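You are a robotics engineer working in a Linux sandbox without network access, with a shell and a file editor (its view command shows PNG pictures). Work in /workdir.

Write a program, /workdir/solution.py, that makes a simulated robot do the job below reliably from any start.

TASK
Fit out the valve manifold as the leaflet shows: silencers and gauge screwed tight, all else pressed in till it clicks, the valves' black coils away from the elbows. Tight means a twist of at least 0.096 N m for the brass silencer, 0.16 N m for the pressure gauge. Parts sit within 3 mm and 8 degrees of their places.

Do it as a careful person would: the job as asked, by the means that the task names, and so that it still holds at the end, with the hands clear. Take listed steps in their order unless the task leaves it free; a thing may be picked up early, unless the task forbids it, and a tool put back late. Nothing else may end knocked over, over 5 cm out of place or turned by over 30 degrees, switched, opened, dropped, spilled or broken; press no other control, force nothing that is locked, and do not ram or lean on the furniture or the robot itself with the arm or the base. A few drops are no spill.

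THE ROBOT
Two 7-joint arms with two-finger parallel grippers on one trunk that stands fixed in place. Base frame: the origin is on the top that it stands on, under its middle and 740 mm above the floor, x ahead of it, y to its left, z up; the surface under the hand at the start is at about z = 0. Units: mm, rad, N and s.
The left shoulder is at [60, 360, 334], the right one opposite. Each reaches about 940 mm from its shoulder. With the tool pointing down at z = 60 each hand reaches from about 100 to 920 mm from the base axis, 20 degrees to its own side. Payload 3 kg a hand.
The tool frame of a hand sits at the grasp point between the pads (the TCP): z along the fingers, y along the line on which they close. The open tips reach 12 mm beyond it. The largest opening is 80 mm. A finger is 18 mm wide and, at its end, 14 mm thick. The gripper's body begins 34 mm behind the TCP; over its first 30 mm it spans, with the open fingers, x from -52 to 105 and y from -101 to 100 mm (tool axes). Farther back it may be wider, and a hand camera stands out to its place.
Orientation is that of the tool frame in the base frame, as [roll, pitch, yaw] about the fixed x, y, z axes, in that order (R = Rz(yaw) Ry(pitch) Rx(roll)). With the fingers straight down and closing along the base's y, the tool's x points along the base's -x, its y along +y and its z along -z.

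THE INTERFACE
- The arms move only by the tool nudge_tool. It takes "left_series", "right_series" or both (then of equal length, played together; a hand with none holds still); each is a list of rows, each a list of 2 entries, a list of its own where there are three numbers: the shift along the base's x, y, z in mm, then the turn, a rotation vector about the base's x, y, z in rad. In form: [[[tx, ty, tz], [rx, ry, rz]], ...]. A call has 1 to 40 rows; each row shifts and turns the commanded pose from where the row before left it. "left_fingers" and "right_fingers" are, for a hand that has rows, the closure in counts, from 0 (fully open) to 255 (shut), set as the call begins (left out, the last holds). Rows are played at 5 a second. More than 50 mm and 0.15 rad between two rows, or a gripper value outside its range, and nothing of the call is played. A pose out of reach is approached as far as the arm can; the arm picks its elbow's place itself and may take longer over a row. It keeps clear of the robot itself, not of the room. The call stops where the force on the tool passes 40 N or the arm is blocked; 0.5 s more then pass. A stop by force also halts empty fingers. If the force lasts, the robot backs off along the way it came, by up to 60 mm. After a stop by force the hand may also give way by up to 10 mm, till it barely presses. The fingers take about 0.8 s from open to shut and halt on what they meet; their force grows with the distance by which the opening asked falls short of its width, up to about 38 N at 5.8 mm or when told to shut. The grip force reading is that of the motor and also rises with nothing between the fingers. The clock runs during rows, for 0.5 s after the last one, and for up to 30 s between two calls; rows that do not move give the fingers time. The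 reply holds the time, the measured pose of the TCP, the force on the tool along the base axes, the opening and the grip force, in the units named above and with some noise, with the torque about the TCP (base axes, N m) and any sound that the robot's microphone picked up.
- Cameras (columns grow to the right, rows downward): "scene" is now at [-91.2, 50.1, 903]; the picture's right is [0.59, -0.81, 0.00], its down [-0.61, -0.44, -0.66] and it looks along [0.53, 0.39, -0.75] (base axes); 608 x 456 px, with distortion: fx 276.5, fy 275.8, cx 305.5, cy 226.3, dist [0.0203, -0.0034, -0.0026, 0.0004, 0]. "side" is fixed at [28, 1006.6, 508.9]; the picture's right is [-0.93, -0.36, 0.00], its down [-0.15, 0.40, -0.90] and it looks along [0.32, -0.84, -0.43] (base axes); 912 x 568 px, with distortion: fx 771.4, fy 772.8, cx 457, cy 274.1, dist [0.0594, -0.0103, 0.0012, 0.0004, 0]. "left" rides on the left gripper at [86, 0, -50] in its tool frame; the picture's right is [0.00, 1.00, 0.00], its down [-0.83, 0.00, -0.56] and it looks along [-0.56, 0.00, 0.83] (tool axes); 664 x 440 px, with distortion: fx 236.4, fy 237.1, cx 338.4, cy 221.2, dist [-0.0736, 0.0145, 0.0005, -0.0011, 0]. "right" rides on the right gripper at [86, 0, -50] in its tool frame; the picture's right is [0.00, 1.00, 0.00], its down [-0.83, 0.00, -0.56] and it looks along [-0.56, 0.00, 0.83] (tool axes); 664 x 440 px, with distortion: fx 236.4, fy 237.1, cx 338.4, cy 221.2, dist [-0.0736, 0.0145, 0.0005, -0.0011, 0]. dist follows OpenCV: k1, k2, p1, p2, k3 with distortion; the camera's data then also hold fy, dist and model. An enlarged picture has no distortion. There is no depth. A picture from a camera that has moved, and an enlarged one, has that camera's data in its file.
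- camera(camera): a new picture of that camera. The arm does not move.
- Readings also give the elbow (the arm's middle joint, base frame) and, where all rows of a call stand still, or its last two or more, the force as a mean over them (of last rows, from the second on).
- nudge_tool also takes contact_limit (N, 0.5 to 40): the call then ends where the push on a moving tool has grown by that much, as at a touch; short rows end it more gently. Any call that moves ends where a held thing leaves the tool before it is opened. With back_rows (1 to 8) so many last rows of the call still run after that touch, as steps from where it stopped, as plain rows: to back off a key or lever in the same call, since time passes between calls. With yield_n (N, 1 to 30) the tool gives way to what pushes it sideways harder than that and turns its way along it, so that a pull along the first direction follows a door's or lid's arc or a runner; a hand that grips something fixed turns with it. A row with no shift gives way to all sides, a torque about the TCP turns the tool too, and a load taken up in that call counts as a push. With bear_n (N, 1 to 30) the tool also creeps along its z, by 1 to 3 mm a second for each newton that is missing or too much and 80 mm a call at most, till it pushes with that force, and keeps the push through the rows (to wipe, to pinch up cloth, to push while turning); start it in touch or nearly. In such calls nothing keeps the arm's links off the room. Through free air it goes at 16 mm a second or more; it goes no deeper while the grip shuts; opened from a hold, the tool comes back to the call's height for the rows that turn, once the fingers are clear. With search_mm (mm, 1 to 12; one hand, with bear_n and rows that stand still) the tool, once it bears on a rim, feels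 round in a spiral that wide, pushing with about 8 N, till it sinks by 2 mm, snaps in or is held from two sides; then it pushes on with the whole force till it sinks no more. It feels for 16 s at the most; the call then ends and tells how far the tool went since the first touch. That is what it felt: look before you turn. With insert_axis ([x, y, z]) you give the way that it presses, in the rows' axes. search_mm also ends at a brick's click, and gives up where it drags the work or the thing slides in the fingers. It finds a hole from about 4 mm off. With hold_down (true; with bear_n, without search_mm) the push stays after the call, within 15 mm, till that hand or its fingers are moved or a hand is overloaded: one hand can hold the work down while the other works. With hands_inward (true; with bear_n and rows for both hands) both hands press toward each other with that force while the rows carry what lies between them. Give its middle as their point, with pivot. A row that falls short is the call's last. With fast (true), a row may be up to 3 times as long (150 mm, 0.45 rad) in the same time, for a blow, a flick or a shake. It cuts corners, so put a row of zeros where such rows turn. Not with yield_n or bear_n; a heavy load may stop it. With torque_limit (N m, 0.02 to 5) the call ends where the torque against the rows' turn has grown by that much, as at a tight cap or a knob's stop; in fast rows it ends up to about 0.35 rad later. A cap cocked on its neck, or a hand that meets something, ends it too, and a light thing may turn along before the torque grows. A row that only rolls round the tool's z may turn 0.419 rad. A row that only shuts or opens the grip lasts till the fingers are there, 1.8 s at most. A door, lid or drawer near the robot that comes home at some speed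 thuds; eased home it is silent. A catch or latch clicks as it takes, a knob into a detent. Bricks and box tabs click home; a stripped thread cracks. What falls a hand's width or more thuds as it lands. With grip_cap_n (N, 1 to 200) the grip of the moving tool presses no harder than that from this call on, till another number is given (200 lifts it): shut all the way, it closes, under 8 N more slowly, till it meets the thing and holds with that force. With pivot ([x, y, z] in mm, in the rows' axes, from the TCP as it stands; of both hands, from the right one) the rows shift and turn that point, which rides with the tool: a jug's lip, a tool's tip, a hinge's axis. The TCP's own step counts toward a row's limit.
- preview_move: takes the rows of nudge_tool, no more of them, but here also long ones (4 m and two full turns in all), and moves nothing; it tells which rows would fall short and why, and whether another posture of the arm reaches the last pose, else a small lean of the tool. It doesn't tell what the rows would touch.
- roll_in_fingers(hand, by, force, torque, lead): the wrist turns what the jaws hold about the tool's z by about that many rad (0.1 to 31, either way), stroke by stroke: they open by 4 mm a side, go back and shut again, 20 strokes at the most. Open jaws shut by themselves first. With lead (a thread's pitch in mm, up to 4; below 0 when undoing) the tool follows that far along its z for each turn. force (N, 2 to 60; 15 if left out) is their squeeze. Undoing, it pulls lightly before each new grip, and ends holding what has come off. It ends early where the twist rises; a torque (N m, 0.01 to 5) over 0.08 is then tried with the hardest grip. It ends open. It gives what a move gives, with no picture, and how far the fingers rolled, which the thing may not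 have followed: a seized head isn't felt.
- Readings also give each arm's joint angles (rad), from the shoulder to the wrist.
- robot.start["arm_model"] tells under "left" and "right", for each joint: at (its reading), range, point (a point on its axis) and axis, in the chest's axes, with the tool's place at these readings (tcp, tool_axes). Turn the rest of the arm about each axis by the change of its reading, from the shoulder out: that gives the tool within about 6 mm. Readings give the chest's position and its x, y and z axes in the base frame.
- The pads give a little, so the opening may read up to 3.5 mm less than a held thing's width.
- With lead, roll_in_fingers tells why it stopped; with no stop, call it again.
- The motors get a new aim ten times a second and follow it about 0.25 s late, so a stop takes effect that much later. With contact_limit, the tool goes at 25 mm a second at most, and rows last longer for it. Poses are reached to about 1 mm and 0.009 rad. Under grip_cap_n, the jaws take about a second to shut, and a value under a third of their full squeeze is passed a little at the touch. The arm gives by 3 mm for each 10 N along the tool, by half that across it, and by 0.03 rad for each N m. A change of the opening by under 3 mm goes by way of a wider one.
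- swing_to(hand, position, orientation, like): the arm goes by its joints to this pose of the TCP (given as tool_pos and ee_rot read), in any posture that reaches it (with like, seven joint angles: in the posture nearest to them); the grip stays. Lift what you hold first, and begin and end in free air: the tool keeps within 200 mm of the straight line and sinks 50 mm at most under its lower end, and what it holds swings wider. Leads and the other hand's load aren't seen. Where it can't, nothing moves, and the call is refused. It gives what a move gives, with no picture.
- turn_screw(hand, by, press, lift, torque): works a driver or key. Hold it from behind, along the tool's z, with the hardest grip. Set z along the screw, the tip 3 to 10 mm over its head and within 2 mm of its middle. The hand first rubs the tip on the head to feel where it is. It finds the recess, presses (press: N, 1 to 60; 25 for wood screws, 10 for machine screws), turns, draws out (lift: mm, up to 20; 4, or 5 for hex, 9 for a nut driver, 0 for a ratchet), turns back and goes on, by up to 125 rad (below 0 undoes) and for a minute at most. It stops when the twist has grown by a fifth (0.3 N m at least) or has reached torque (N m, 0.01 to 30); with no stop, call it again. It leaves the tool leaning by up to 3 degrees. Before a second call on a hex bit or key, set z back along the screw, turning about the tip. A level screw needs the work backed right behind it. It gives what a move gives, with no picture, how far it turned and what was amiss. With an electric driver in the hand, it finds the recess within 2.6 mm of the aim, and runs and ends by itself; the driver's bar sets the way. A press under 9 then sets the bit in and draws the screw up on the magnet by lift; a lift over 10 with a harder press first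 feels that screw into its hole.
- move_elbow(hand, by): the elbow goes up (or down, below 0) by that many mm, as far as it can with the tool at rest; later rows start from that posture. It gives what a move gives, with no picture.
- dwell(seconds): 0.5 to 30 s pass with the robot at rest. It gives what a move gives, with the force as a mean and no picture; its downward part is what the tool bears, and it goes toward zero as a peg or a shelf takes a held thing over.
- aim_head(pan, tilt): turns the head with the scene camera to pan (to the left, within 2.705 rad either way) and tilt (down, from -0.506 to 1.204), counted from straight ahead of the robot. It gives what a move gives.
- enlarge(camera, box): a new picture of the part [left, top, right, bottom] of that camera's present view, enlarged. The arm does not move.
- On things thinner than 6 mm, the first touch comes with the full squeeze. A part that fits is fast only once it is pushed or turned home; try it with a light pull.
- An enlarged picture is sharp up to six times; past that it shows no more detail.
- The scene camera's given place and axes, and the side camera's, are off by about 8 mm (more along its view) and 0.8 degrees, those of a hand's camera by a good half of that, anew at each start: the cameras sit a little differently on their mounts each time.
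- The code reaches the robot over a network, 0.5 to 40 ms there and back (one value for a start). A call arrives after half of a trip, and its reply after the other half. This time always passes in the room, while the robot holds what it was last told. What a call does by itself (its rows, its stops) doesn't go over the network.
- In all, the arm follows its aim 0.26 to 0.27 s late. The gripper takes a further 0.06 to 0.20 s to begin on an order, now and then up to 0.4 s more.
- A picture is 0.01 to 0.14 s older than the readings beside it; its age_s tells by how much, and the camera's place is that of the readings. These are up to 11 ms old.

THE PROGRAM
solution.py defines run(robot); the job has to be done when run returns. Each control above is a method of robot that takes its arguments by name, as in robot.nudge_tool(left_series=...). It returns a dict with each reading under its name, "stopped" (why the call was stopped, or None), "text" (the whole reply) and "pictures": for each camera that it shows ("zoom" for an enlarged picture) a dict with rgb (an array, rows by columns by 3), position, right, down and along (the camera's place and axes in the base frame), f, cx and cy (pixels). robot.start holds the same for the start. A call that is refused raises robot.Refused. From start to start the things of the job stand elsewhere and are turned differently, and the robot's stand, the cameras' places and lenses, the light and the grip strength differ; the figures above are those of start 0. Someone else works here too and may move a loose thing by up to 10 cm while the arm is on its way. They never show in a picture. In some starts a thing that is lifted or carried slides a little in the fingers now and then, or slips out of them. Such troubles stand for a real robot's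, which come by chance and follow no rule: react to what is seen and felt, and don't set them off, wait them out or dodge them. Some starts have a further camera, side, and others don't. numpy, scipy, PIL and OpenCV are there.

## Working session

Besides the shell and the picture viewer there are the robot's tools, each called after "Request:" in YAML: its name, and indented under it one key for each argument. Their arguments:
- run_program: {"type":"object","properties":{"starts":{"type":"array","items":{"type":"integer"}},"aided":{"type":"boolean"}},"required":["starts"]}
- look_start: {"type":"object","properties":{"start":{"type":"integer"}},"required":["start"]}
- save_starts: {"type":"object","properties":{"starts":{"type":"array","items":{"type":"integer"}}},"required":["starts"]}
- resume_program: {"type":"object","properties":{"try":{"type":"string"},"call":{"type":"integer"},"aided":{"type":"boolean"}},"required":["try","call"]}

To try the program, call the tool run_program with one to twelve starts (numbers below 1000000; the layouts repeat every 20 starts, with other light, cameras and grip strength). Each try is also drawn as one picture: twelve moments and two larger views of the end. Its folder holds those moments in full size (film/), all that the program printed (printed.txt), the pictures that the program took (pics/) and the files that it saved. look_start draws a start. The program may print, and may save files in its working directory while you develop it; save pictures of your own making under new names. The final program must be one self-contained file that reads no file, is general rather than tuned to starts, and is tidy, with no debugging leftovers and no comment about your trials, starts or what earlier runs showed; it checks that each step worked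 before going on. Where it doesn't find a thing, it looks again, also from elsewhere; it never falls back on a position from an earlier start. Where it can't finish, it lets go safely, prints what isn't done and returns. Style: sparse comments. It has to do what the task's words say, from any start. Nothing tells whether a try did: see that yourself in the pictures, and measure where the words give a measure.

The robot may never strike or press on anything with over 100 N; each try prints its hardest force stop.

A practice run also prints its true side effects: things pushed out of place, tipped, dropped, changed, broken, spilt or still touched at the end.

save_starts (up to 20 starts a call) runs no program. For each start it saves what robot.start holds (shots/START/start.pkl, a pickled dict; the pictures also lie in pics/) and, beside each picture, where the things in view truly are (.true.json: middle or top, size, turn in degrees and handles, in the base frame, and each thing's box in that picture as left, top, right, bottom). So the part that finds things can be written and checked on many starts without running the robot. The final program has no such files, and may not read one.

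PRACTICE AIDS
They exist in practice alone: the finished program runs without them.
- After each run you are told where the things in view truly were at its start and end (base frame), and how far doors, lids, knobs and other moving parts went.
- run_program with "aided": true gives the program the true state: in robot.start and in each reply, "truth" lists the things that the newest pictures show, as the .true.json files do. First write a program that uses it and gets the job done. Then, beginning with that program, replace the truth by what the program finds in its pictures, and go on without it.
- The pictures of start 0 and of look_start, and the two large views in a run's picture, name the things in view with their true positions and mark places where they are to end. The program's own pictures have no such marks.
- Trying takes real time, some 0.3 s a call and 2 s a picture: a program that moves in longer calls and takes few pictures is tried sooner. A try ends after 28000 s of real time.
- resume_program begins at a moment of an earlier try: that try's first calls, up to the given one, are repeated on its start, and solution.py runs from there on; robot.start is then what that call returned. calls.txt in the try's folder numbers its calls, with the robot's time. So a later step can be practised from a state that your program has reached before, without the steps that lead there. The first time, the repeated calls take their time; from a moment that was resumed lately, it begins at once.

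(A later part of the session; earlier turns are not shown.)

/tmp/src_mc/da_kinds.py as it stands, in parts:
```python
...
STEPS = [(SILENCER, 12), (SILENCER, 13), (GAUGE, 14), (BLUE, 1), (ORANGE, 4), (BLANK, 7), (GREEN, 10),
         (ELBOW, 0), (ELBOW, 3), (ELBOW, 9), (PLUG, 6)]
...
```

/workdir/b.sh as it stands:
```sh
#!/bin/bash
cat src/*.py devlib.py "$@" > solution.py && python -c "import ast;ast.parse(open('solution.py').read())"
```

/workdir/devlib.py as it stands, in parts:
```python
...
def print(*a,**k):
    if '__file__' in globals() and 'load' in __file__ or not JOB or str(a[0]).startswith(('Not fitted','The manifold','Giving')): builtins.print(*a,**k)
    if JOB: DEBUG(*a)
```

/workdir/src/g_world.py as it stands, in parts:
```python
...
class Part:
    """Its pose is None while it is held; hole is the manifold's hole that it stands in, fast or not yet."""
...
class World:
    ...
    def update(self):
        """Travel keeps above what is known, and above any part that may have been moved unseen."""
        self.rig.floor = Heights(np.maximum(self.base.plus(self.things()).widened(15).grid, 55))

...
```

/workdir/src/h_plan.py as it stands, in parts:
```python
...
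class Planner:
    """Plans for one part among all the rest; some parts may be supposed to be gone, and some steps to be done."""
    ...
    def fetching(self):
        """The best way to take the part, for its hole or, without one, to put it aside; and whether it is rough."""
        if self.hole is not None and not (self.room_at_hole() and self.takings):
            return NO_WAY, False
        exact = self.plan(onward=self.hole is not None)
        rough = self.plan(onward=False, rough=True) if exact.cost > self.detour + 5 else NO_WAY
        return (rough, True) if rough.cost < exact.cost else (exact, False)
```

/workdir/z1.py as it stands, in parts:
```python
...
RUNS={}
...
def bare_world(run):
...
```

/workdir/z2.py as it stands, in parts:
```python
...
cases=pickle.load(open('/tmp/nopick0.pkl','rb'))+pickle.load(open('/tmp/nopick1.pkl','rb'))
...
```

```bash
cd /workdir && cat src/h_plan.py
```

```text
# ---------------------------------------------------------------- ways to take a part, pass it on and put it in

# A grip is the tool's pose in the part's frame, with the width between the pads.
Grip = collections.namedtuple("Grip", "pose width")
# A path leads from free air to the work.
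Visit = collections.namedtuple("Visit", "cost hand grip opening path", defaults=(None,) * 4)
NO_WAY = Visit(np.inf)


def first(option):
    return option[0]


def cheapest(options):
    return min(options, key=first)


def coaxial(grip):
    return tilt_of(grip.pose) < 4 and np.hypot(*grip.pose[:2, 3]) < 1.8


def tilt_of(poses):
    return np.degrees(np.arccos(np.clip(-poses[..., 2, 2], -1, 1)))


def yaw_of(poses):
    """The way along which the fingers close."""
    return np.degrees(np.arctan2(poses[..., 1, 1], poses[..., 0, 1]))


def drawn_back(T, by):
    return T @ pose(np.multiply.outer(by, -Z))


def off_the_bench(tools, width):
    """How far the hands at these poses must draw back for their tips to clear the bench."""
    lowest = tools[..., 2, 3] - np.abs(tools[..., 2, :3]) @ [9, width / 2 + 19, 12]
    return np.maximum(1.6 - lowest, 0) / np.abs(tools[..., 2, 2])


def grips(kind, T, steepest):
    """The grips that take a part at T from above, each with a cost."""
    up = T[2, :3]
    level = np.degrees(np.arctan2(*(up if abs(up[2]) < 0.99 else T[0, :3])[1::-1]))
    found = []
    for axis, low, high, extra in kind.holds:
        middle, size = np.add(low, high) / 2, np.subtract(high, low)
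        if axis is None:
            yaws = [level + a for a in range(0, 360, 15)] + [0, 180] * (kind.repeat == 360)
            frames, width = [turn(Z, yaw) for yaw in yaws], size[0]
            contacts = middle + np.outer(np.arange(0.5, size[2]) - size[2] / 2, Z)
        else:
            frames = [np.array([np.roll(axis, 1), way, np.cross(np.roll(axis, 1), way)]).T for way in (axis, -axis)]
            width = size @ axis
            contacts = middle + np.array(list(itertools.product(*(
                np.arange(1, s, 2) - s / 2 if across else [0] for s, across in zip(size, axis == 0)))))
        for R in (frame @ turn(Y, angle) for frame in frames for angle in range(0, 360, 15)):
            if -up @ R[:, 2] < np.cos(np.radians(steepest)) or abs(up @ R[:, 1]) > 0.55:
                continue
            x, _, z = ((contacts - middle) @ R).T
            steps = np.arange(-5, 6) * (2.5 if axis is None else 6)
            tcp = np.array(list(itertools.product(steps[np.abs(steps) < np.abs(x).max() + 6], [0], z.min() - 12
                                                  + np.array([4.3, 5.5, 7, 9, 11, 14, 17, 20, 24]))))
            tcp[:, 2] -= off_the_bench(T @ pose(middle + tcp @ R.T, R), width)
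            tcp = np.unique(tcp.round(2), axis=0)
            dx, dz = x - tcp[:, :1], z - tcp[:, 2:]
            pads = (np.abs(dx) < 9) & (dz > -6) & (dz < 12)
            count = np.maximum(pads.sum(1), 1)
            span = count if axis is None else 2 * np.sqrt(count)
            off = np.abs((dx * pads).sum(1)) / count, np.abs(((dz - 3) * pads).sum(1)) / count
            points = (kind.surface - middle) @ R
            wide = points[np.abs(points[:, 1]) > width / 2 + 0.3] - tcp[:, None]
            free = ~((np.abs(wide[..., 0]) < 10.5) & (wide[..., 2] < 13.5)).any(1) & (points[:, 2].min() - tcp[:, 2] > -30)
            places = middle + tcp @ R.T
            askew = kind.repeat == 360 and np.abs(R[:, 1]).max() < 0.999
            costs = (extra + 0.4 * askew + 2.5 * np.maximum(1 - span / 15, 0) + 0.12 * off[0] + 0.08 * off[1]
                     + 0.04 * np.abs((places - kind.middle) @ R[:, 0]) * (axis is not None))
            for k in np.flatnonzero(free & (span > (5.5 if axis is None else 9)) & (off[0] < 5.8) & (off[1] < 5.5)):
                found.append((costs[k], Grip(pose(places[k], R), width)))
    return found


def rough_grips(kind, T, hemmed_in):
    """Grips from any side, for tight places; the part may turn as the fingers close on it."""
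    found, leans = [], [turn(Y, pitch) for pitch in range(-50, 51, 5)]
    if hemmed_in:
        leans += [turn(Y, pitch) @ turn(X, roll) for pitch in range(-63, 64, 7) for roll in (-12, -6, 0, 6, 12)]
    for yaw, lean in itertools.product(range(0, 360, 5), leans):
        R = T[:3, :3].T @ pointing_down(yaw) @ lean
        points = (kind.surface - kind.middle) @ R
        for along in kind.radius / 4.5 * np.arange(-2, 3):
            strip = points[np.abs(points[:, 0] - along) < 10.5] - along * X
            tcp = np.array([[along, 0, strip[:, 2].min(initial=0) + depth] for depth in (-3, 3)])
            back = off_the_bench(T @ pose(kind.middle + tcp @ R.T, R), 2 * np.abs(strip[:, 1]).max(initial=0))
            for z in set((tcp[:, 2] - back).round(2)):
                between = strip[strip[:, 2] < z + 13.5]
                if len(between) < 30 or points[:, 2].min() < z - 30:
                    continue
                low, high = between[:, 1].min(), between[:, 1].max()
                touched = np.array([between[np.abs(between[:, 1] - y) < 1].mean(0)[::2] for y in (low, high)])
                if 7 < high - low < 66 and touched[:, 1].max() < z + 9.5:
                    cost = (np.linalg.norm(touched[0] - touched[1]) + np.abs(touched[:, 0]).max() + abs(along) / 3) / 4
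                    place = kind.middle + R @ [along, (low + high) / 2, z]
                    found.append((cost, Grip(pose(place, R), 2 * np.ceil((high - low) / 2))))
    return found


def top_side(kind, grip):
    """The direction in a part that is best put on top, given how it is held."""
    back = -grip.pose[:3, 2]
    if abs(back[2]) > 0.66:
        return Z * np.sign(back[2])
    if kind.repeat < 360:
        return unit(back * [1, 1, 0])
    return Y * np.sign(back[1]) if abs(back[1]) > 0.66 else back


@functools.lru_cache(maxsize=None)
def hand_points(opening):
    return (box_skin(fingers(opening), 3).astype(np.float32),
            np.vstack([box_skin(PALM[[0, 1, 3, 4]], 8), box_skin(PALM[[2, 5, 6, 7]], 16)]).astype(np.float32))


def hands_gap(A, width, B, opening, spacing):
    """The least distance between a hand at A and one that comes straight up to any of the poses B."""
    stations = drawn_back((inverse(A) @ B)[..., None, :, :], np.array([0, 12, 35])).astype(np.float32)
    points = hand_skin(round(opening), spacing) if spacing else box_skin(fingers(opening)[::4], 9)
    return box_distance(apply(stations, points), np.vstack([PALM, fingers(width)]) if spacing else fingers(width)).min(-1)


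def pass_gap(held, taken, spacing):
    """The least distance between the hands while one takes over and the other draws back."""
    return np.min([hands_gap(a.pose, a.width, b.pose, b.width + wider, spacing)
                   for a, b, wider in ((held, taken, 9), (held, taken, 0), (taken, held, 9))], 0)


class Planner:
    """Plans for one part among all the rest; some parts may be supposed to be gone, and some steps to be done."""

    def __init__(self, world, part, hole=None, gone=(), done=()):
        self.world, self.rig, self.part, self.kind, self.hole = world, world.rig, part, part.kind, hole
        self.heights = world.base.plus(world.things([part, *gone]) + [(kind, world.seat(k)) for kind, k in done])
        # A plan keeps some room in reserve, since the part never sits in the fingers quite as planned.
        self.reserve = int(part.pose is not None)
        self.margin = 0.5 + 2.5 * self.reserve
        self.maps = {by: self.heights.widened(by if by > 2 else 1 + self.reserve) for by in (2, 3, 5, 9)}
        self.efforts, self.prospects = {}, {}

    def tightness(self, poses, opening):
        """A cost for how near a hand at each of the poses is to things; infinite where it would touch."""
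        tips, palm = hand_points(round(opening * 2) / 2)
        poses, costs = poses.astype(np.float32), np.zeros(len(poses))
        for points, grades in ((tips[::7], [(2, 1.3, np.inf)]), (palm, [(5, 2, np.inf), (9, 5, 1.5)]),
                               (tips, [(2, 1.3, np.inf), (3, 1.3, 1.5), (5, 1.3, 1)])):
            for rows in batches(np.flatnonzero(np.isfinite(costs)), 100):
                placed = apply(poses[rows], points)
                for by, above, cost in grades:
                    costs[rows] += np.where(self.maps[by].headroom(placed) < above, cost, 0)
        return costs

    def openings(self, poses, widths, margins):
        """For each pose the least cost, and the opening that has it."""
        costs = np.full((len(margins), len(poses)), np.inf)
        for (k, (margin, cost)), width in itertools.product(enumerate(margins), set(widths)):
            which = (widths == width) & (costs.min(0) > cost)
            costs[k, which] = cost + self.tightness(poses[which], width + margin)
        return costs.min(0), widths + np.array(margins)[costs.argmin(0), 0]

    def visit(self, cost, hand, grip, opening, T, loaded):
        """How a hand gets to T, coming down in the plane of its pads."""
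        load = apply(inverse(grip.pose), self.kind.skin[:None if loaded else 0])
        outward = (T[:3, 3] - self.rig.arms[hand].shoulder) * [1, 1, 0]
        cost += 4 * sum(failed.hand == hand and np.less(gap(failed.path[2], T), (12, 20)).all()
                        for failed in self.world.mishaps)
        # Close to its own base an arm can hold the tool upright only low down, so it comes in from farther out.
        for rise, out in [(35, 0)] + [(self.kind.stem + 8, 35)] * int(np.linalg.norm(outward) < 230):
            above = shifted(T, rise * unit(Z - T[2, 1] * T[:3, 1] * (not loaded)))
            top = shifted(above, out * unit(outward))
            path = [shifted(top, max(self.rig.too_low(top, opening, load), 12) * Z), above, T]
            key = hand, loaded, out, (T[:3, :3] * 12).round().astype(int).tobytes(), (T[:3, 3] // 25).tobytes()
            if key not in self.efforts:
                self.efforts[key] = self.rig.reach(hand, path, margin=self.margin)[0]
            slope = np.linspace(*path[:2], 8)
            if np.isfinite(self.efforts[key]) and (not out or self.maps[3].headroom(
                    apply(slope, np.vstack([load, *hand_points(round(opening))]))).min() > 2):
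                return Visit(cost + 0.6 * self.efforts[key] + out / 25, hand, grip, opening, path)
        return NO_WAY

    def better(self, best, visit):
        """The cheaper visit; as its effort may be that of a similar one, a new one's reach is made sure of."""
        sound = visit.cost < best.cost and self.rig.reach(visit.hand, visit.path, margin=self.margin)[1] is not None
        return visit if sound else best

    # ---- taking

    def picks(self, rough):
        """Grips with room for the fingers, each with its cost and opening, the cheapest first."""
        kind, part = self.kind, self.part
        options = rough_grips(kind, part.pose, part.hemmed_in) if rough else grips(kind, part.pose, 47)
        costs, found = zip(*options or [(np.inf, Grip(np.eye(4), 0))])
        poses = part.pose @ np.array([grip.pose for grip in found])
        tight, openings = self.openings(poses, np.array([grip.width for grip in found]), ((13, 0), (8, 0.5), (5, 1.8)))
        costs = costs + tight + 0.03 * tilt_of(poses) + 4 * np.abs(poses[:, 2, 1])
        chosen, counts = [], collections.Counter()
        for k in np.argsort(costs)[:np.isfinite(costs).sum()]:
            T, standing = poses[k], part.pose[2, 2] > 0.9
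            sideways = found[k].width, round(found[k].pose[:3, 3] @ found[k].pose[:3, 0])
            key = (T[:3, :3].round(1) + 0).tobytes(), rough or (T[2, 3] // 3.5 if standing else sideways)
            if abs(T[2, 1]) > 0.05:
                stations = shifted(T, np.outer([8, 18, 35], unit(Z - T[2, 1] * T[:3, 1])))
                if np.isinf(self.tightness(stations, openings[k])).any():
                    continue
            counts[key] += 1
            if counts[key] <= (1 if standing and not rough else 2):
                chosen.append((costs[k], found[k], openings[k]))
        return chosen

    def plan(self, onward, rough=False):
        """The best way to take the part, so as to go onward with it to its hole or else to put it down."""
        best, least = NO_WAY, 4 if onward else self.detour + 2 * rough
        for cost, grip, opening in self.picks(rough)[:600]:
            if cost + least + 0.5 > best.cost:
                break
            for hand in HANDS:
                visit = self.visit(cost, hand, grip, opening, self.part.pose @ grip.pose, False)
                if visit.cost + 0.5 * least < best.cost:
                    rest = self.onward(hand, grip) if onward else least
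                    least = min(least, rest)
                    best = self.better(best, visit._replace(cost=visit.cost + rest))
        return best

    # ---- putting in

    def screwing(self):
        """The grip for screwing the part in, at every yaw."""
        body = self.kind.corners[0]
        return [Grip(pose((body[:, 2].max() - 7) * Z, pointing_down(yaw)), 2 * body[:, 0].max())
                for yaw in range(0, 360, 15)]

    def room_at_hole(self):
        """Whether the part has room in its hole, and the fingers all round one that is screwed in."""
        seat, turns = self.world.seat(self.hole), self.screwing()
        if self.heights.under(apply(seat, self.kind.surface)).max() > PLATE_HEIGHT + 2:
            return False
        tips = apply(seat @ np.array([grip.pose for grip in turns]), hand_points(1.42 * turns[0].width + 4)[0])
        return not self.kind.torque or self.maps[2].headroom(tips).min() > 1.3

    def seats(self, found):
        """For each of the grips, the tool poses that are as good at the hole, their costs and openings to let go."""
        poses = np.array([grip.pose for grip in found])[:, None]
        if self.kind.repeat < 360:
            poses = pose(R=[[turn(Z, a - yaw) for a in range(0, 360, 30)] for yaw in yaw_of(poses[:, 0])]) @ poses
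        widths = np.repeat([grip.width for grip in found], poses.shape[1])
        seat = shifted(self.world.seat(self.hole), (0.8 - 2 * self.reserve) * Z)
        costs, openings = self.openings(seat @ poses.reshape(-1, 4, 4), widths, ((9, 0), (4.5, 0.5)))
        more = [[0.04 * tilt_of(grip.pose) + 4 * (self.kind.torque > 0 and not coaxial(grip))] for grip in found]
        return poses, costs.reshape(len(found), -1) + more, openings.reshape(len(found), -1)

    def seating(self, hand, grip):
        """How a hand puts the part into its hole."""
        best = NO_WAY
        for held, cost, opening in sorted(zip(*(a[0] for a in self.seats([grip]))), key=lambda seat: seat[1]):
            if cost + 0.3 < best.cost and tilt_of(held) < 33:
                T = self.world.seat(self.hole) @ held
                best = self.better(best, self.visit(cost, hand, Grip(held, grip.width), opening, T, True))
        return best

    def takings(self):
        """The grips with which there is room to put the part in: their costs with and without the seat's."""
        costs, found = zip(*[(cost, grip) for cost, grip in grips(self.kind, self.world.seat(self.hole), 32)
                             if self.kind.repeat == 360 or grip.pose[1, 1] > 0.999])
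        ranks, chosen, counts = costs + self.seats(found)[1].min(1), [], collections.Counter()
        for k in np.argsort(ranks)[:np.isfinite(ranks).sum()]:
            key = (found[k].pose[:3, :3].round(1) + 0).tobytes()
            counts[key] += 1
            if counts[key] <= 20:
                chosen.append((ranks[k], costs[k], found[k]))
        return chosen

    def passing(self, hand, held):
        """The grip with which the other hand takes the part over, and the cost of that and of putting it in."""
        options = self.takings
        if self.kind.repeat < 360:
            options = [(rank, cost, Grip(pose(R=turn(Z, yaw_of(held.pose) + a)) @ grip.pose, grip.width))
                       for rank, cost, grip in options[:25] for a in range(0, 360, 30)]
        options = [option for option in options if option[2].pose[:3, 2] @ held.pose[:3, 2] < 0.4]
        gaps, least = np.zeros(len(options)), 1.6 + 1.3 * self.reserve
        for width in {grip.width for _, _, grip in options}:
            which = [k for k, option in enumerate(options) if option[2].width == width]
            gaps[which] = pass_gap(held, Grip(np.array([options[k][2].pose for k in which]), width), 0)
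        ranked = sorted(((rank + 0.4 * max(5 - free, 0), cost + 0.4 * max(5 - free, 0), grip)
                         for (rank, cost, grip), free in zip(options, gaps) if free > least), key=first)
        best = NO_WAY
        for rank, cost, grip in itertools.islice((o for o in ranked if self.reaches(OTHER[hand], o[2])), 30):
            if rank + 4 < best.cost and pass_gap(held, grip, 20) > least and pass_gap(held, grip, 4) > least:
                best = cheapest([best, Visit(3 + cost + self.seating(OTHER[hand], grip).cost, OTHER[hand], grip)])
        return best

    def reaches(self, hand, grip):
        """Whether a hand may get to the hole with a grip; a round part can still be turned to suit it."""
        T = self.world.seat(self.hole) @ grip.pose
        return self.kind.repeat < 360 or self.visit(0, hand, grip, grip.width + 9, T, True).hand is not None

    def meeting(self, giver, held, taken):
        """Where the hands meet: the giver's visit and the taker's."""
        taker = OTHER[giver]
        left, right = (grip.pose for grip in ((held, taken) if giver == "left" else (taken, held)))
        across = unit(right[:3, 2] - left[:3, 2])
        up = -left[:3, 2] - right[:3, 2] + 0.05 * left[:3, 0]
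        ahead = unit(np.cross(across, up))
        square = np.array([ahead, across, np.cross(ahead, across)])
        options = []
        for x, y, z, yaw, pitch in itertools.product((330, 400), (-60, 60), (150, 220), (0, 35, -35), range(0, 360, 30)):
            R = turn(Z, yaw) @ turn(Y, pitch) @ square
            T = pose([x, y, z] - R @ self.kind.middle, R)
            tilts = tilt_of(T @ np.array([held.pose, taken.pose]))
            if tilts.max() < 100:
                options.append(((x - 330 + z) / 80 + abs(yaw) / 70 + tilts.sum() / 90 + RNG.random() * 0.5, T))
        best, load = (NO_WAY, NO_WAY), apply(inverse(held.pose), self.kind.skin)
        for cost, T in sorted(options, key=first):
            give, take = drawn_back(T @ held.pose, np.array([0, 35, 70])), drawn_back(T @ taken.pose, np.array([70, 35, 0]))
            if cost + 1.5 > best[0].cost:
                break
            if self.rig.too_low(give[0], held.width, load) > -5 or self.rig.too_low(take[-1], taken.width + 9) > -5:
                continue
            effort, q = self.rig.reach(giver, give, margin=3)
            if cost + effort < best[0].cost:
                more = self.rig.reach(taker, take, q, 3, hands_meet=True)[0]
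                if cost + effort + more < best[0].cost:
                    best = (Visit(cost + effort + more, giver, held, held.width + 9, give),
                            Visit(more, taker, taken, taken.width + 9, take))
        return best

    def fastening(self):
        """How a hand gets at the part in its hole: round it to screw it in, or shut on its top to press it."""
        if self.kind.torque:
            options = [(grip, grip.width + 10) for grip in self.screwing()]
        else:
            options = [(Grip(pose(self.kind.button + 12 * Z, pointing_down(yaw) @ turn(Y, lean)), 0), 0)
                       for yaw in (0, 180) for lean in (0, 15, -15)]
        upright = pose(self.part.pose[:3, 3], self.world.plate[:3, :3])
        visits = [self.visit(self.tightness(upright @ grip.pose[None], opening)[0] + 2 * self.part.tries[hand]
                             + 0.3 * tilt_of(grip.pose), hand, grip, opening, upright @ grip.pose, False)
                  for grip, opening in options for hand in HANDS]
        return functools.reduce(self.better, sorted(visits, key=first), NO_WAY)

    # ---- putting down

    def putting(self, hand, grip, up):
        """How a hand puts the part down, with its direction up on top, on a bare spot that both hands reach."""
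        stance = Rotation.align_vectors([Z], [up])[0].as_matrix()
        tips = apply(pose(R=stance) @ grip.pose, hand_points(round(grip.width + 10))[0])
        z = max(-(self.kind.hull @ up).min(), 1.6 - tips[:, 2].min())
        best, turns = NO_WAY, np.array([turn(Z, yaw) @ stance for yaw in range(0, 360, 30)])
        # A part that has to be put down again and again is turned differently each time.
        variety = np.random.default_rng(self.part.moves).random(len(turns)) * min(2 * self.part.moves, 4)
        for cost, spot in self.spots:
            if cost + 0.5 > best.cost:
                break
            poses = pose(spot + z * Z - turns @ self.kind.middle * [1, 1, 0], turns) @ grip.pose
            for T, tight in zip(poses, self.tightness(poses, grip.width + 10) + variety):
                if cost + tight < best.cost:
                    best = self.better(best, self.visit(cost + tight, hand, grip, grip.width + 10, T, True))
        return best

    def spots(self):
        free = ndimage.distance_transform_edt((self.heights.grid < 1) & (self.world.bare.grid > 0))[::10, ::10]
        places = np.dstack([*np.indices(free.shape) * 10 + Heights.CORNER[:, None, None], np.zeros(free.shape)])
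        costs = np.where(free > self.kind.radius + 3, np.maximum(65 - free, 0) / 10, np.inf)
        for arm in self.rig.arms.values():
            costs += np.maximum(np.abs(np.linalg.norm((places - arm.shoulder)[..., :2], axis=2) - 510) - 200, 0) / 30
        costs += np.maximum(110 - np.linalg.norm(places - self.world.site - 100 * Y * np.clip(
            (places[..., 1:2] - self.world.site[1]) / 100, -1, 1), axis=2), 0) / 15
        costs += np.maximum(260 - places[..., 0], 0) / 50
        found = []
        while len(found) < 5 and np.isfinite(costs.min()):
            spot = places.reshape(-1, 3)[costs.argmin()]
            found.append((costs.min(), spot))
            costs[np.linalg.norm(places - spot, axis=2) < 45] = np.inf
        return found

    # ---- all together

    @property
    def detour(self):
        """The cost of putting the part down and taking it anew."""
        return 11 + 6 * self.part.moves

    def onward(self, hand, grip):
        """The cost of getting the part into its hole from a grip, by the best of the three ways."""
        T = pose(R=turn(Z, -yaw_of(grip.pose) * (self.kind.repeat < 360))) @ grip.pose
        key = hand, grip.width, (T.round(1) + 0).tobytes()
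        if key not in self.prospects:
            cost = self.seating(hand, grip).cost
            self.prospects[key] = min(cost, self.passing(hand, grip).cost if cost > 6 else cost, self.detour)
        return self.prospects[key]

    def fetching(self):
        """The best way to take the part, for its hole or, without one, to put it aside; and whether it is rough."""
        if self.hole is not None and not (self.room_at_hole() and self.takings):
            return NO_WAY, False
        exact = self.plan(onward=self.hole is not None)
        rough = self.plan(onward=False, rough=True) if exact.cost > self.detour + 5 else NO_WAY
        return (rough, True) if rough.cost < exact.cost else (exact, False)
```

```bash
cd /workdir && cat src/g_world.py devlib.py; cat z2.py | head -60; cat z1.py | head -40
```

```text
# ---------------------------------------------------------------- what is where

class Part:
    """Its pose is None while it is held; hole is the manifold's hole that it stands in, fast or not yet."""

    def __init__(self, kind, T):
        self.kind, self.pose, self.hole, self.fast = kind, T, None, False
        self.moves, self.refits, self.hemmed_in, self.tries, self.doubted = 0, 0, 0, collections.Counter(), False


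class World:
    """All that has been seen on the bench, and the ways of looking for it."""

    def __init__(self, rig):
        self.rig, self.parts, self.tones, self.mishaps = rig, [], {}, []
        self.plate = self.site = self.fixed = self.ground = self.known = self.base = self.bare = None

    def things(self, but=()):
        return [(part.kind, part.pose) for part in self.parts if part.pose is not None and part not in but]

    def loose(self, kind=None):
        return [p for p in self.parts if p.hole is None and p.pose is not None and kind in (None, p.kind)]

    def missing(self, kind):
        return sum(k is kind for k, _ in STEPS) - sum(part.kind is kind for part in self.parts)

    def occupant(self, hole):
        return next((part for part in self.parts if part.hole == hole), None)

    def seat(self, hole):
        return self.plate @ pose(HOLES[hole])

    def sight(self, view, but=(), backdrop=True):
        """Without the backdrop, the things that may be of any colour don't account for anything."""
        pedestals = [(PEDESTAL, pose(arm.shoulder * [1, 1, 0])) for arm in self.rig.arms.values()]
        known = [(solid, T) for solid, T in pedestals + self.fixed if backdrop or TINT["robot"] not in solid.tints]
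        return Sight(view, self.tones[view.hand], known + self.things(but))

    def assume(self, heights):
        self.base = heights
        self.rig.furniture = heights.surface()
        self.update()

    def update(self):
        """Travel keeps above what is known, and above any part that may have been moved unseen."""
        self.rig.floor = Heights(np.maximum(self.base.plus(self.things()).widened(15).grid, 55))

    # ---- the first look round

    def begin(self):
        rig = self.rig
        self.assume(Heights().plus([(slab([x, -700, 0], [800, 900, z]), np.eye(4)) for x, z in UNSEEN]))
        for hand in HANDS:
            rig.nudge(hand, (370 - rig.tool(hand)[2, 3]) * Z, **{hand + "_fingers": 0})
        for hand in HANDS:
            rig.park(hand)
        views = []
        for x, y in itertools.product((380, 300, 460), (230, 50, 350, 140, -80)):
            with contextlib.suppress(Trouble):
                seen = rig.sweep("right", np.array([x, y, 370]), np.array([[100, -300, 0], [600, 700, 0]]))
                views += seen
                self.plate = find_manifold(seen)
            if self.plate is not None:
                break
        else:
            raise Trouble("the manifold was not found")
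        self.site = self.plate[:3, 3] * [1, 1, 0]
        rig.open_bench = self.site + OPEN_BENCH
        self.assume(Heights().plus([(solid, pose(self.site)) for solid in WORKPLACE + UNSURVEYED]))
        holes = []
        for hand in HANDS[::-1]:
            views += self.sweeps(hand)
            holes += self.views_of_holes(hand)
            self.tones[hand] = bench_tone([view for view in views if view.hand == hand], self.site)
        self.plate, error = calibrate(holes, self.plate, rig.mounts)
        DEBUG("plate", self.plate[:3, 3], error)  # DEV
        if error > 1:
            raise Trouble("the cameras could not be calibrated on the manifold")
        self.survey(views)

    def sweeps(self, hand, shift=(0, 0)):
        self.rig.park(OTHER[hand])
        TAG[0] = "sweep"  # DEV
        views = []
        for spot in SWEEPS[hand]:
            with contextlib.suppress(Trouble):
                views += self.rig.sweep(hand, self.site + np.r_[np.add(spot, shift), 360], self.site + REGION)
        return views

    def views_of_holes(self, hand):
        TAG[0] = "cal"  # DEV
        views = []
        for k, (azimuth, far, y) in enumerate(((0, 300, 0), (60, 170, -20), (110, 300, 0), (180, 170, -10),
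                                               (250, 300, 0), (300, 170, 20))):
            point = self.plate[:3, 3] + y * Y
            eyes = np.array([point + direction(azimuth + off, tilt) * far
                             for off in (0, 25, -25, 50, -50) for tilt in ((30, 20) if k % 3 else (5, 15))])
            with contextlib.suppress(Trouble):
                views.append(self.rig.look(hand, point, eyes, far * 0.95, np.arange(10) / 4, (15, 0, -15)[k % 3]))
        return views

    def survey(self, views):
        """Finds the leaflets, the holders, the parts that are loose and whatever else is in the way."""
        self.parts = [part for part in self.parts if part.hole is not None]
        self.fixed = [(MANIFOLD, self.plate)] + [(solid, pose(self.site)) for solid in WORKPLACE]
        sights = [self.sight(view) for view in views]
        for solid, region in [(LEAFLET, LEAFLET_REGION)] * 2 + [(HOLDER, REGION)] * 2:
            self.fixed.append((PRINTED if solid is LEAFLET else solid, find_fixture(solid, sights, self.site + region)))
            for sight in sights:
                sight.add(*self.fixed[-1])
        self.ground = Heights().plus(self.fixed[:1] + self.fixed[-2:])
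        self.known = Heights().plus(self.fixed + [(UNSURVEYED[0], pose(self.site))])
        self.assume(Heights(np.maximum(self.known.grid, 62)))
        self.gather(sights, self.site + REGION)
        others, self.bare = clutter(map(self.sight, views), self.site + REGION)
        self.assume(Heights(np.maximum(self.known.grid, others.grid)))

    # ---- parts

    def gather(self, sights, region):
        """Searches the pictures for the missing parts and has a close look at each likely one."""
        hints = {}
        for kind in filter(self.missing, KINDS):
            found = search(kind, sights, region, self.ground, self.missing(kind))
            DEBUG(" hints", kind.name, [(kind.centre(T).round(), round(m, 2)) for T, m in found[:4]])  # DEV
            hints[kind] = [T for T, merit in found if merit > 0.4][:self.missing(kind) + 3]
            for T, sight in itertools.product(hints[kind][:self.missing(kind)], sights):
                sight.add(kind, T)
        while guesses := [Part(kind, hints[kind].pop(0)) for kind in hints
                          for _ in range(min(self.missing(kind), len(hints[kind])))]:
            self.parts += guesses
            for part in sorted(guesses, key=lambda part: -part.pose[1, 3]):
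                self.inspect(part)

    def hands_for(self, point):
        """Both hands, first the one that gets to a point more easily."""
        def effort(hand):
            far = np.linalg.norm((point - self.rig.arms[hand].shoulder)[:2])
            return max(abs(far - 520), 170) + 30 * (self.rig.tool(hand)[2, 3] > 380)
        return sorted(HANDS, key=effort)

    def close_view(self, part, earlier):
        """A picture of a part from a side that shows it well and that no earlier picture was taken from."""
        centre = part.kind.centre(part.pose)
        ways = np.array([direction(azimuth, tilt) for azimuth in range(0, 360, 30) for tilt in (20, 35)])
        lines = apply(part.pose, part.kind.skin[::4])[:, None] + ways[:, None, None] * np.arange(4, 120, 4)[:, None]
        costs = np.tile([0.4, 0], 12) + 5 * (self.base.plus(self.things([part])).headroom(lines) < 0).mean(1)
        for view in earlier:
            costs += 10 * np.maximum(ways @ unit(view.pose[:3, 3] - centre) - 0.7, 0)
        for hand in self.hands_for(centre):
            with contextlib.suppress(Trouble):
                self.rig.park(OTHER[hand])
                return self.rig.look(hand, centre, centre + ways * 210, 170, costs)
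        raise Trouble(f"no hand can look at the {part.kind.name}")

    def inspect(self, part):
        """Measures a loose part from close by; it is forgotten if it isn't there."""
        TAG[0] = "near"  # DEV
        kind, views = part.kind, [self.close_view(part, [])]
        for enough in (1.25, 0.95):
            views.append(self.close_view(part, views))
            sights = [self.sight(view, [part]) for view in views]
            spot = apply(part.pose, kind.corners[0]).mean(0)
            T = max(examine(kind, 0, spot, sights, self.ground, 5), mark(kind, part.pose, sights, self.ground),
                    key=lambda f: f[1])[0]
            part.pose, merit = polish(kind, T, sights, self.ground)
            if merit < 0.75 or merit > enough + 0.25 * (part.pose[2, 2] < 0.99 and len(views) < 3):
                break
        DEBUG(" seen", describe(kind, part.pose), merit, len(views))  # DEV
        if merit < 0.95:
            self.parts.remove(part)
        elif self.base.under(kind.centre(part.pose)) > kind.centre(part.pose)[2]:
            # It had been taken for something that is in the way.
            its_place = Heights().plus([(kind, part.pose)]).widened(7).grid > 0
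            self.base = Heights(np.where(its_place, self.known.grid, self.base.grid))
        self.update()
        return part in self.parts

    def look_round(self, point):
        """Looks for the missing parts round a point, and notices the parts there that have been moved."""
        TAG[0] = "round"  # DEV
        hand, views = self.hands_for(point)[0], []
        region = np.clip(point + [[-150], [150]], *(self.site + REGION))
        self.rig.park(OTHER[hand])
        for shift in ([40, -70], [-60, 0], [40, 70]):
            with contextlib.suppress(Trouble):
                views += self.rig.sweep(hand, np.r_[np.minimum(region.mean(0)[:2] + shift, self.site[:2] + 220), 350], region)
        for part in self.loose():
            centre = part.kind.centre(part.pose)
            near = [self.sight(view, [part]) for view in views if view.shows(view.project(centre), 20)]
            if len(near) > 1 and mark(part.kind, part.pose, near, stiffness=(3,) * 6)[1] < 0.7:
                self.parts.remove(part)
        self.gather([self.sight(view) for view in views], region)

    def complete(self, kind):
        """Looks all over the bench again, from other places each time, till a loose part of a kind is known."""
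        for _ in range(3):
            if not self.loose(kind):
                self.survey([view for hand in HANDS for view in self.sweeps(hand, RNG.uniform(-50, 30, 2))])
        if not self.loose(kind):
            raise Hopeless(f"no {kind.name} is to be found")
import pickle,time,json
np.set_printoptions(precision=2,suppress=True,linewidth=200)
LOG=[]; TAG=["-"]; TRUTH=[None]
def keep(v,tag,**k):
    d={a:b for a,b in v.__dict__.items() if a in('rgb','hand','tool','opening','hands','f','centre','size')}
    d['rgb']=cv2.imencode('.jpg',d['rgb'],[cv2.IMWRITE_JPEG_QUALITY,97,cv2.IMWRITE_JPEG_SAMPLING_FACTOR,cv2.IMWRITE_JPEG_SAMPLING_FACTOR_444])[1]; d.update(tag=tag,**k); LOG.append(d); return v
JOB=[]
def save():
    pickle.dump(LOG,open('log.pkl','wb'))
    if JOB:
        w=JOB[0].world; pickle.dump(dict(mounts=w.rig.mounts,plate=w.plate,tones=w.tones,fixed=[T for _,T in w.fixed or []],parts=[(p.kind.name,p.pose,p.hole,p.fast) for p in w.parts],base=None if w.base is None else w.base.grid.astype(np.float16),bare=None if w.bare is None else w.bare.grid>0),open('world.pkl','wb'))
MAN={0:(295,300),1:(245,150),2:(245,150),3:(295,150),4:(245,150),5:(245,150),6:(295,200),7:(295,200),8:(245,250),9:(295,200),10:(245,150),11:(295,250),12:(245,350),13:(245,150),14:(295,150),15:(245,200),16:(245,150),17:(295,150),18:(245,150),19:(245,250)}
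LX=[435.0,413.6,496.3,536.5,512.0,454.5,359.7,451.1,441.6,377.6,543.1,457.5,326.3,523.1,515.4,413.7,330.0,530.8,534.2,435.5]
LY=[518,525.1,452.8,307.9,434.7,406.6,396.3,497.9,505.7,496.1,395.2,528.6,473,309.4,338.4,523.9,420.7,305.8,428,511.4]
def which(robot): return int(np.argmin(np.hypot(np.array(LX)-robot.start['left_tool_pos'][0],np.array(LY)-robot.start['left_tool_pos'][1])))
T0=time.time()
def DEBUG(*a):
    def f(x): return f"{x:.2f}" if isinstance(x,(float,np.floating)) else str(x).replace('np.float64','').replace('np.float32','').replace('array','')
    with open('debug.txt','a') as o: __import__('builtins').print(f"{time.time()-T0:.0f} #{len(LOG)}",*map(f,a),file=o)
def local(A,B,axes):
    d=difference(A,B); return np.r_[d[:3]@axes,np.degrees(d[3:]@axes)].round(1)
LONG={'blue valve':'blue valve','orange valve':'orange valve','green valve':'green valve','blanking module':'blanking module','silencer':'brass silencer','gauge':'pressure gauge','elbow':'elbow connector','plug':'stop plug'}
def describe(kind,T):
    c=kind.centre(T)+(T[:3,0]*1.25 if kind.name=='elbow' else 0); tilt=np.degrees(np.arccos(np.clip(T[2,2],-1,1))); yaw=np.degrees(np.arctan2(T[1,0],T[0,0]))
    out=f"{kind.name} {c.round(1)} t{tilt:.1f} y{yaw:.0f}"
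    ts=[t for t in (LOG[-1].get('truth') or [] if LOG else []) if t['name']==LONG[kind.name]]
    if ts:
        t=min(ts,key=lambda t:np.linalg.norm(t['centre']-c)); out+=f" ERR{(c-t['centre']).round(1)} t{t.get('tilt')} y{(t.get('yaw',0)+270)%360-180:.0f}"
    return out
GAPS=[]
NCALL=[0]
def NOTE(name,args,r):
    NCALL[0]+=1
    extra={k:str(v)[:150] for k,v in r.items() if v is not None and ' times; ' not in k and 'allow a turn' not in k and not k.startswith(('stops so far','left_','right_','chest','head','text','time','pictures','truth','arm_model'))}
    if extra:
        h='left' if args.get('hand')=='left' or 'left_series' in args else 'right'
        DEBUG("      call",NCALL[0],name,h,r.get(h+'_tool_pos'),r.get(h+'_contact_force'),r.get(h+'_wrist_torque'),r.get(h+'_opening'),extra)
def SAY(*a):
    DEBUG(f"[c{NCALL[0]}]",*a)
import builtins
def print(*a,**k):
    if '__file__' in globals() and 'load' in __file__ or not JOB or str(a[0]).startswith(('Not fitted','The manifold','Giving')): builtins.print(*a,**k)
    if JOB: DEBUG(*a)
from z1 import *
def shoves(P,length=40):
    kind,T=P.kind,P.part.pose
    body=apply(T,kind.surface); centre=kind.centre(T); tips=hand_points(0)[0]; out=[]
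    own=Heights().plus([(kind,T)]).widened(3)
    for az in range(0,360,20):
        way=direction(az,90)
        if P.heights.headroom(body+way*np.arange(8,length+1,8)[:,None,None]).min()<-4: continue
        Rs=np.array([pointing_down(yaw)@turn(Y,p)@turn(X,r) for yaw in range(0,360,15) for p in (-50,-35,-20,0,20,35,50) for r in (-15,0,15)])
        low=(tips@Rs[:,2,:,None])[...,0].min(1)
        for h in (2.5, max(centre[2]+3,2.5)):
            pos=centre*[1,1,0]-10*Rs[:,:,2]*[1,1,0]+np.outer(h-low,Z)
            poses=pose(pos,Rs)
            for back in range(0,60,3):
                hit=own.headroom(apply(poses,tips[::5]))<1
                poses[hit,:3,3]-=3*way
            ok=np.ones(len(poses),bool)
            for s in (0,length,length/2):
                ok[ok]=np.isfinite(P.tightness(shifted(poses[ok],s*way),0))
            out+=[(az,h,U) for U in poses[ok]]
    return out
cases=pickle.load(open('/tmp/nopick0.pkl','rb'))+pickle.load(open('/tmp/nopick1.pkl','rb'))
W=pickle.load(open('runs/034_start79/world.pkl','rb')); cases.append((19,'orange valve',[T for n,T,h,f in W['parts'] if n=='orange valve'][0]))
if __name__=='__main__':
  for lay,name,T in cases:
    w,_=bare_world(RUNS[lay]); kind=K[name]; p=Part(kind,T); w.parts=[p]; w.update()
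    done=list(itertools.takewhile(lambda s:s[0] is not kind,STEPS)); P=Planner(w,p,done=done); t0=time.time()
    S=shoves(P); C=collections.Counter()
    for az,h,U in S:
        for hand in HANDS:
            if C[az]<3 and P.visit(0,hand,Grip(inverse(T)@U,0),0,U,False).hand: C[az]+=1
    good={}
    for az in C:
        if C[az]:
            p.pose=shifted(T,35*direction(az,90)); good[az]=round(Planner(w,p,done=done).fetching()[0].cost,1); p.pose=T
    print(lay,name,kind.centre(T).round(),'site',w.site.round(),len(S),good,round(time.time()-t0),flush=True)
from off import *
import sys,re,time
RUNS={}
for d in sorted(glob.glob('runs/0[23][0-9]_start*')):
    import os
    if os.path.exists(d+'/world.pkl') and d[5:8]>='027' and d[5:8]!='033': RUNS[int(d.split('start')[1])%20]=d[5:]
def bare_world(run):
    d='runs/'+run; s=int(run.split('start')[1]); W=pickle.load(open(d+'/world.pkl','rb'))
    rig=Rig(Fake(s)); w=World(rig); rig.mounts.update(W['mounts']); w.plate=W['plate']; w.site=w.plate[:3,3]*[1,1,0]; w.tones=W['tones']
    w.fixed=list(zip([MANIFOLD]+WORKPLACE+[PRINTED]*2+[HOLDER]*2,W['fixed']))
    w.ground=Heights().plus(w.fixed[:1]+w.fixed[-2:]); w.bare=Heights(W['bare'].astype(np.float32))
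    w.assume(Heights(W['base'].astype(np.float32))); w.known=w.base
    rig.state=dict(rig.state)
    for h in HANDS: rig.state[h+'_joint angles']=Rig.PARKED[h]; rig.state[h+'_opening']=20
    picks=[]; 
    for l in open(d+'/debug.txt'):
        m=re.search(r'\] pick ([a-z ]+) \[(.*?)\]',l)
        if m: picks.append((K[m[1]],np.array(m[2].split(),float)))
    return w,picks
def landing(w,kind,c,rng,sigma=25):
    for _ in range(200):
        R=turn(Z,rng.uniform(0,360))@turn(Y,90 if kind is not GAUGE else 57)@turn(Z,rng.choice([90,270]))
        p=c[:2]+rng.normal(0,sigma,2); T=pose(np.r_[p,0]-R@kind.middle,R); T[2,3]-=apply(T,kind.hull)[:,2].min()
        if w.base.under(apply(T,kind.surface)).max()<1 and p[1]<w.site[1]+320 and min(np.linalg.norm(p-a.shoulder[:2]) for a in w.rig.arms.values())>100: return T
if __name__=='__main__':
  out=[]
  for lay in range(int(sys.argv[1]),20,2):
    if lay not in RUNS: continue
    w,picks=bare_world(RUNS[lay]); rng=np.random.default_rng(lay); n=bad=0; t0=time.time()
    for kind,c in picks[:14]:
        T=landing(w,kind,c,rng)
        if T is None: continue
        p=Part(kind,T); w.parts=[p]; w.update()
        done=list(itertools.takewhile(lambda s:s[0] is not kind,STEPS))
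        v,r=Planner(w,p,done=done).fetching(); n+=1
        if not v.hand: bad+=1; out.append((lay,kind.name,T)); print('  NO',lay,kind.name,(kind.centre(T)-w.site).round(),kind.centre(T).round(),flush=True)
    print(lay,RUNS[lay],n,bad,round(time.time()-t0),flush=True)
  pickle.dump(out,open(f'/tmp/nopick{sys.argv[1]}.pkl','wb'))
```

```bash
cd /workdir && cat > z8.py <<'E'
from z2 import *
import resource
lay,name,T=cases[-1]
w,_=bare_world(RUNS[lay]); kind=K[name]; p=Part(kind,T); w.parts=[p]; w.update()
done=list(itertools.takewhile(lambda s:s[0] is not kind,STEPS))
for h in (0,1):
    p.hemmed_in=h; t0=time.time()
    v,r=Planner(w,p,done=done).fetching(); print(h,v.cost,v.hand,r,round(time.time()-t0),resource.getrusage(0).ru_maxrss//1024)
E
timeout 300 python z8.py
```

```text
0 inf None False 2 169
1 18.525549583184656 left True 5 173
```

```bash
cd /workdir && ./b.sh && cp solution.py /tmp/sol_037.py && rm -rf /tmp/src_037 && cp -r src /tmp/src_037 && tail -3 solution.py | cut -c1-120; pgrep -af python | head; df -h /workdir /tmp | cat
```

```text
def print(*a,**k):
    if '__file__' in globals() and 'load' in __file__ or not JOB or str(a[0]).startswith(('Not fitted','The manifold','G
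    if JOB: DEBUG(*a)
Filesystem      Size  Used Avail Use% Mounted on
/dev/vda        252G  3.7G   78G   5% /
/dev/vda        252G  3.7G   78G   5% /
```

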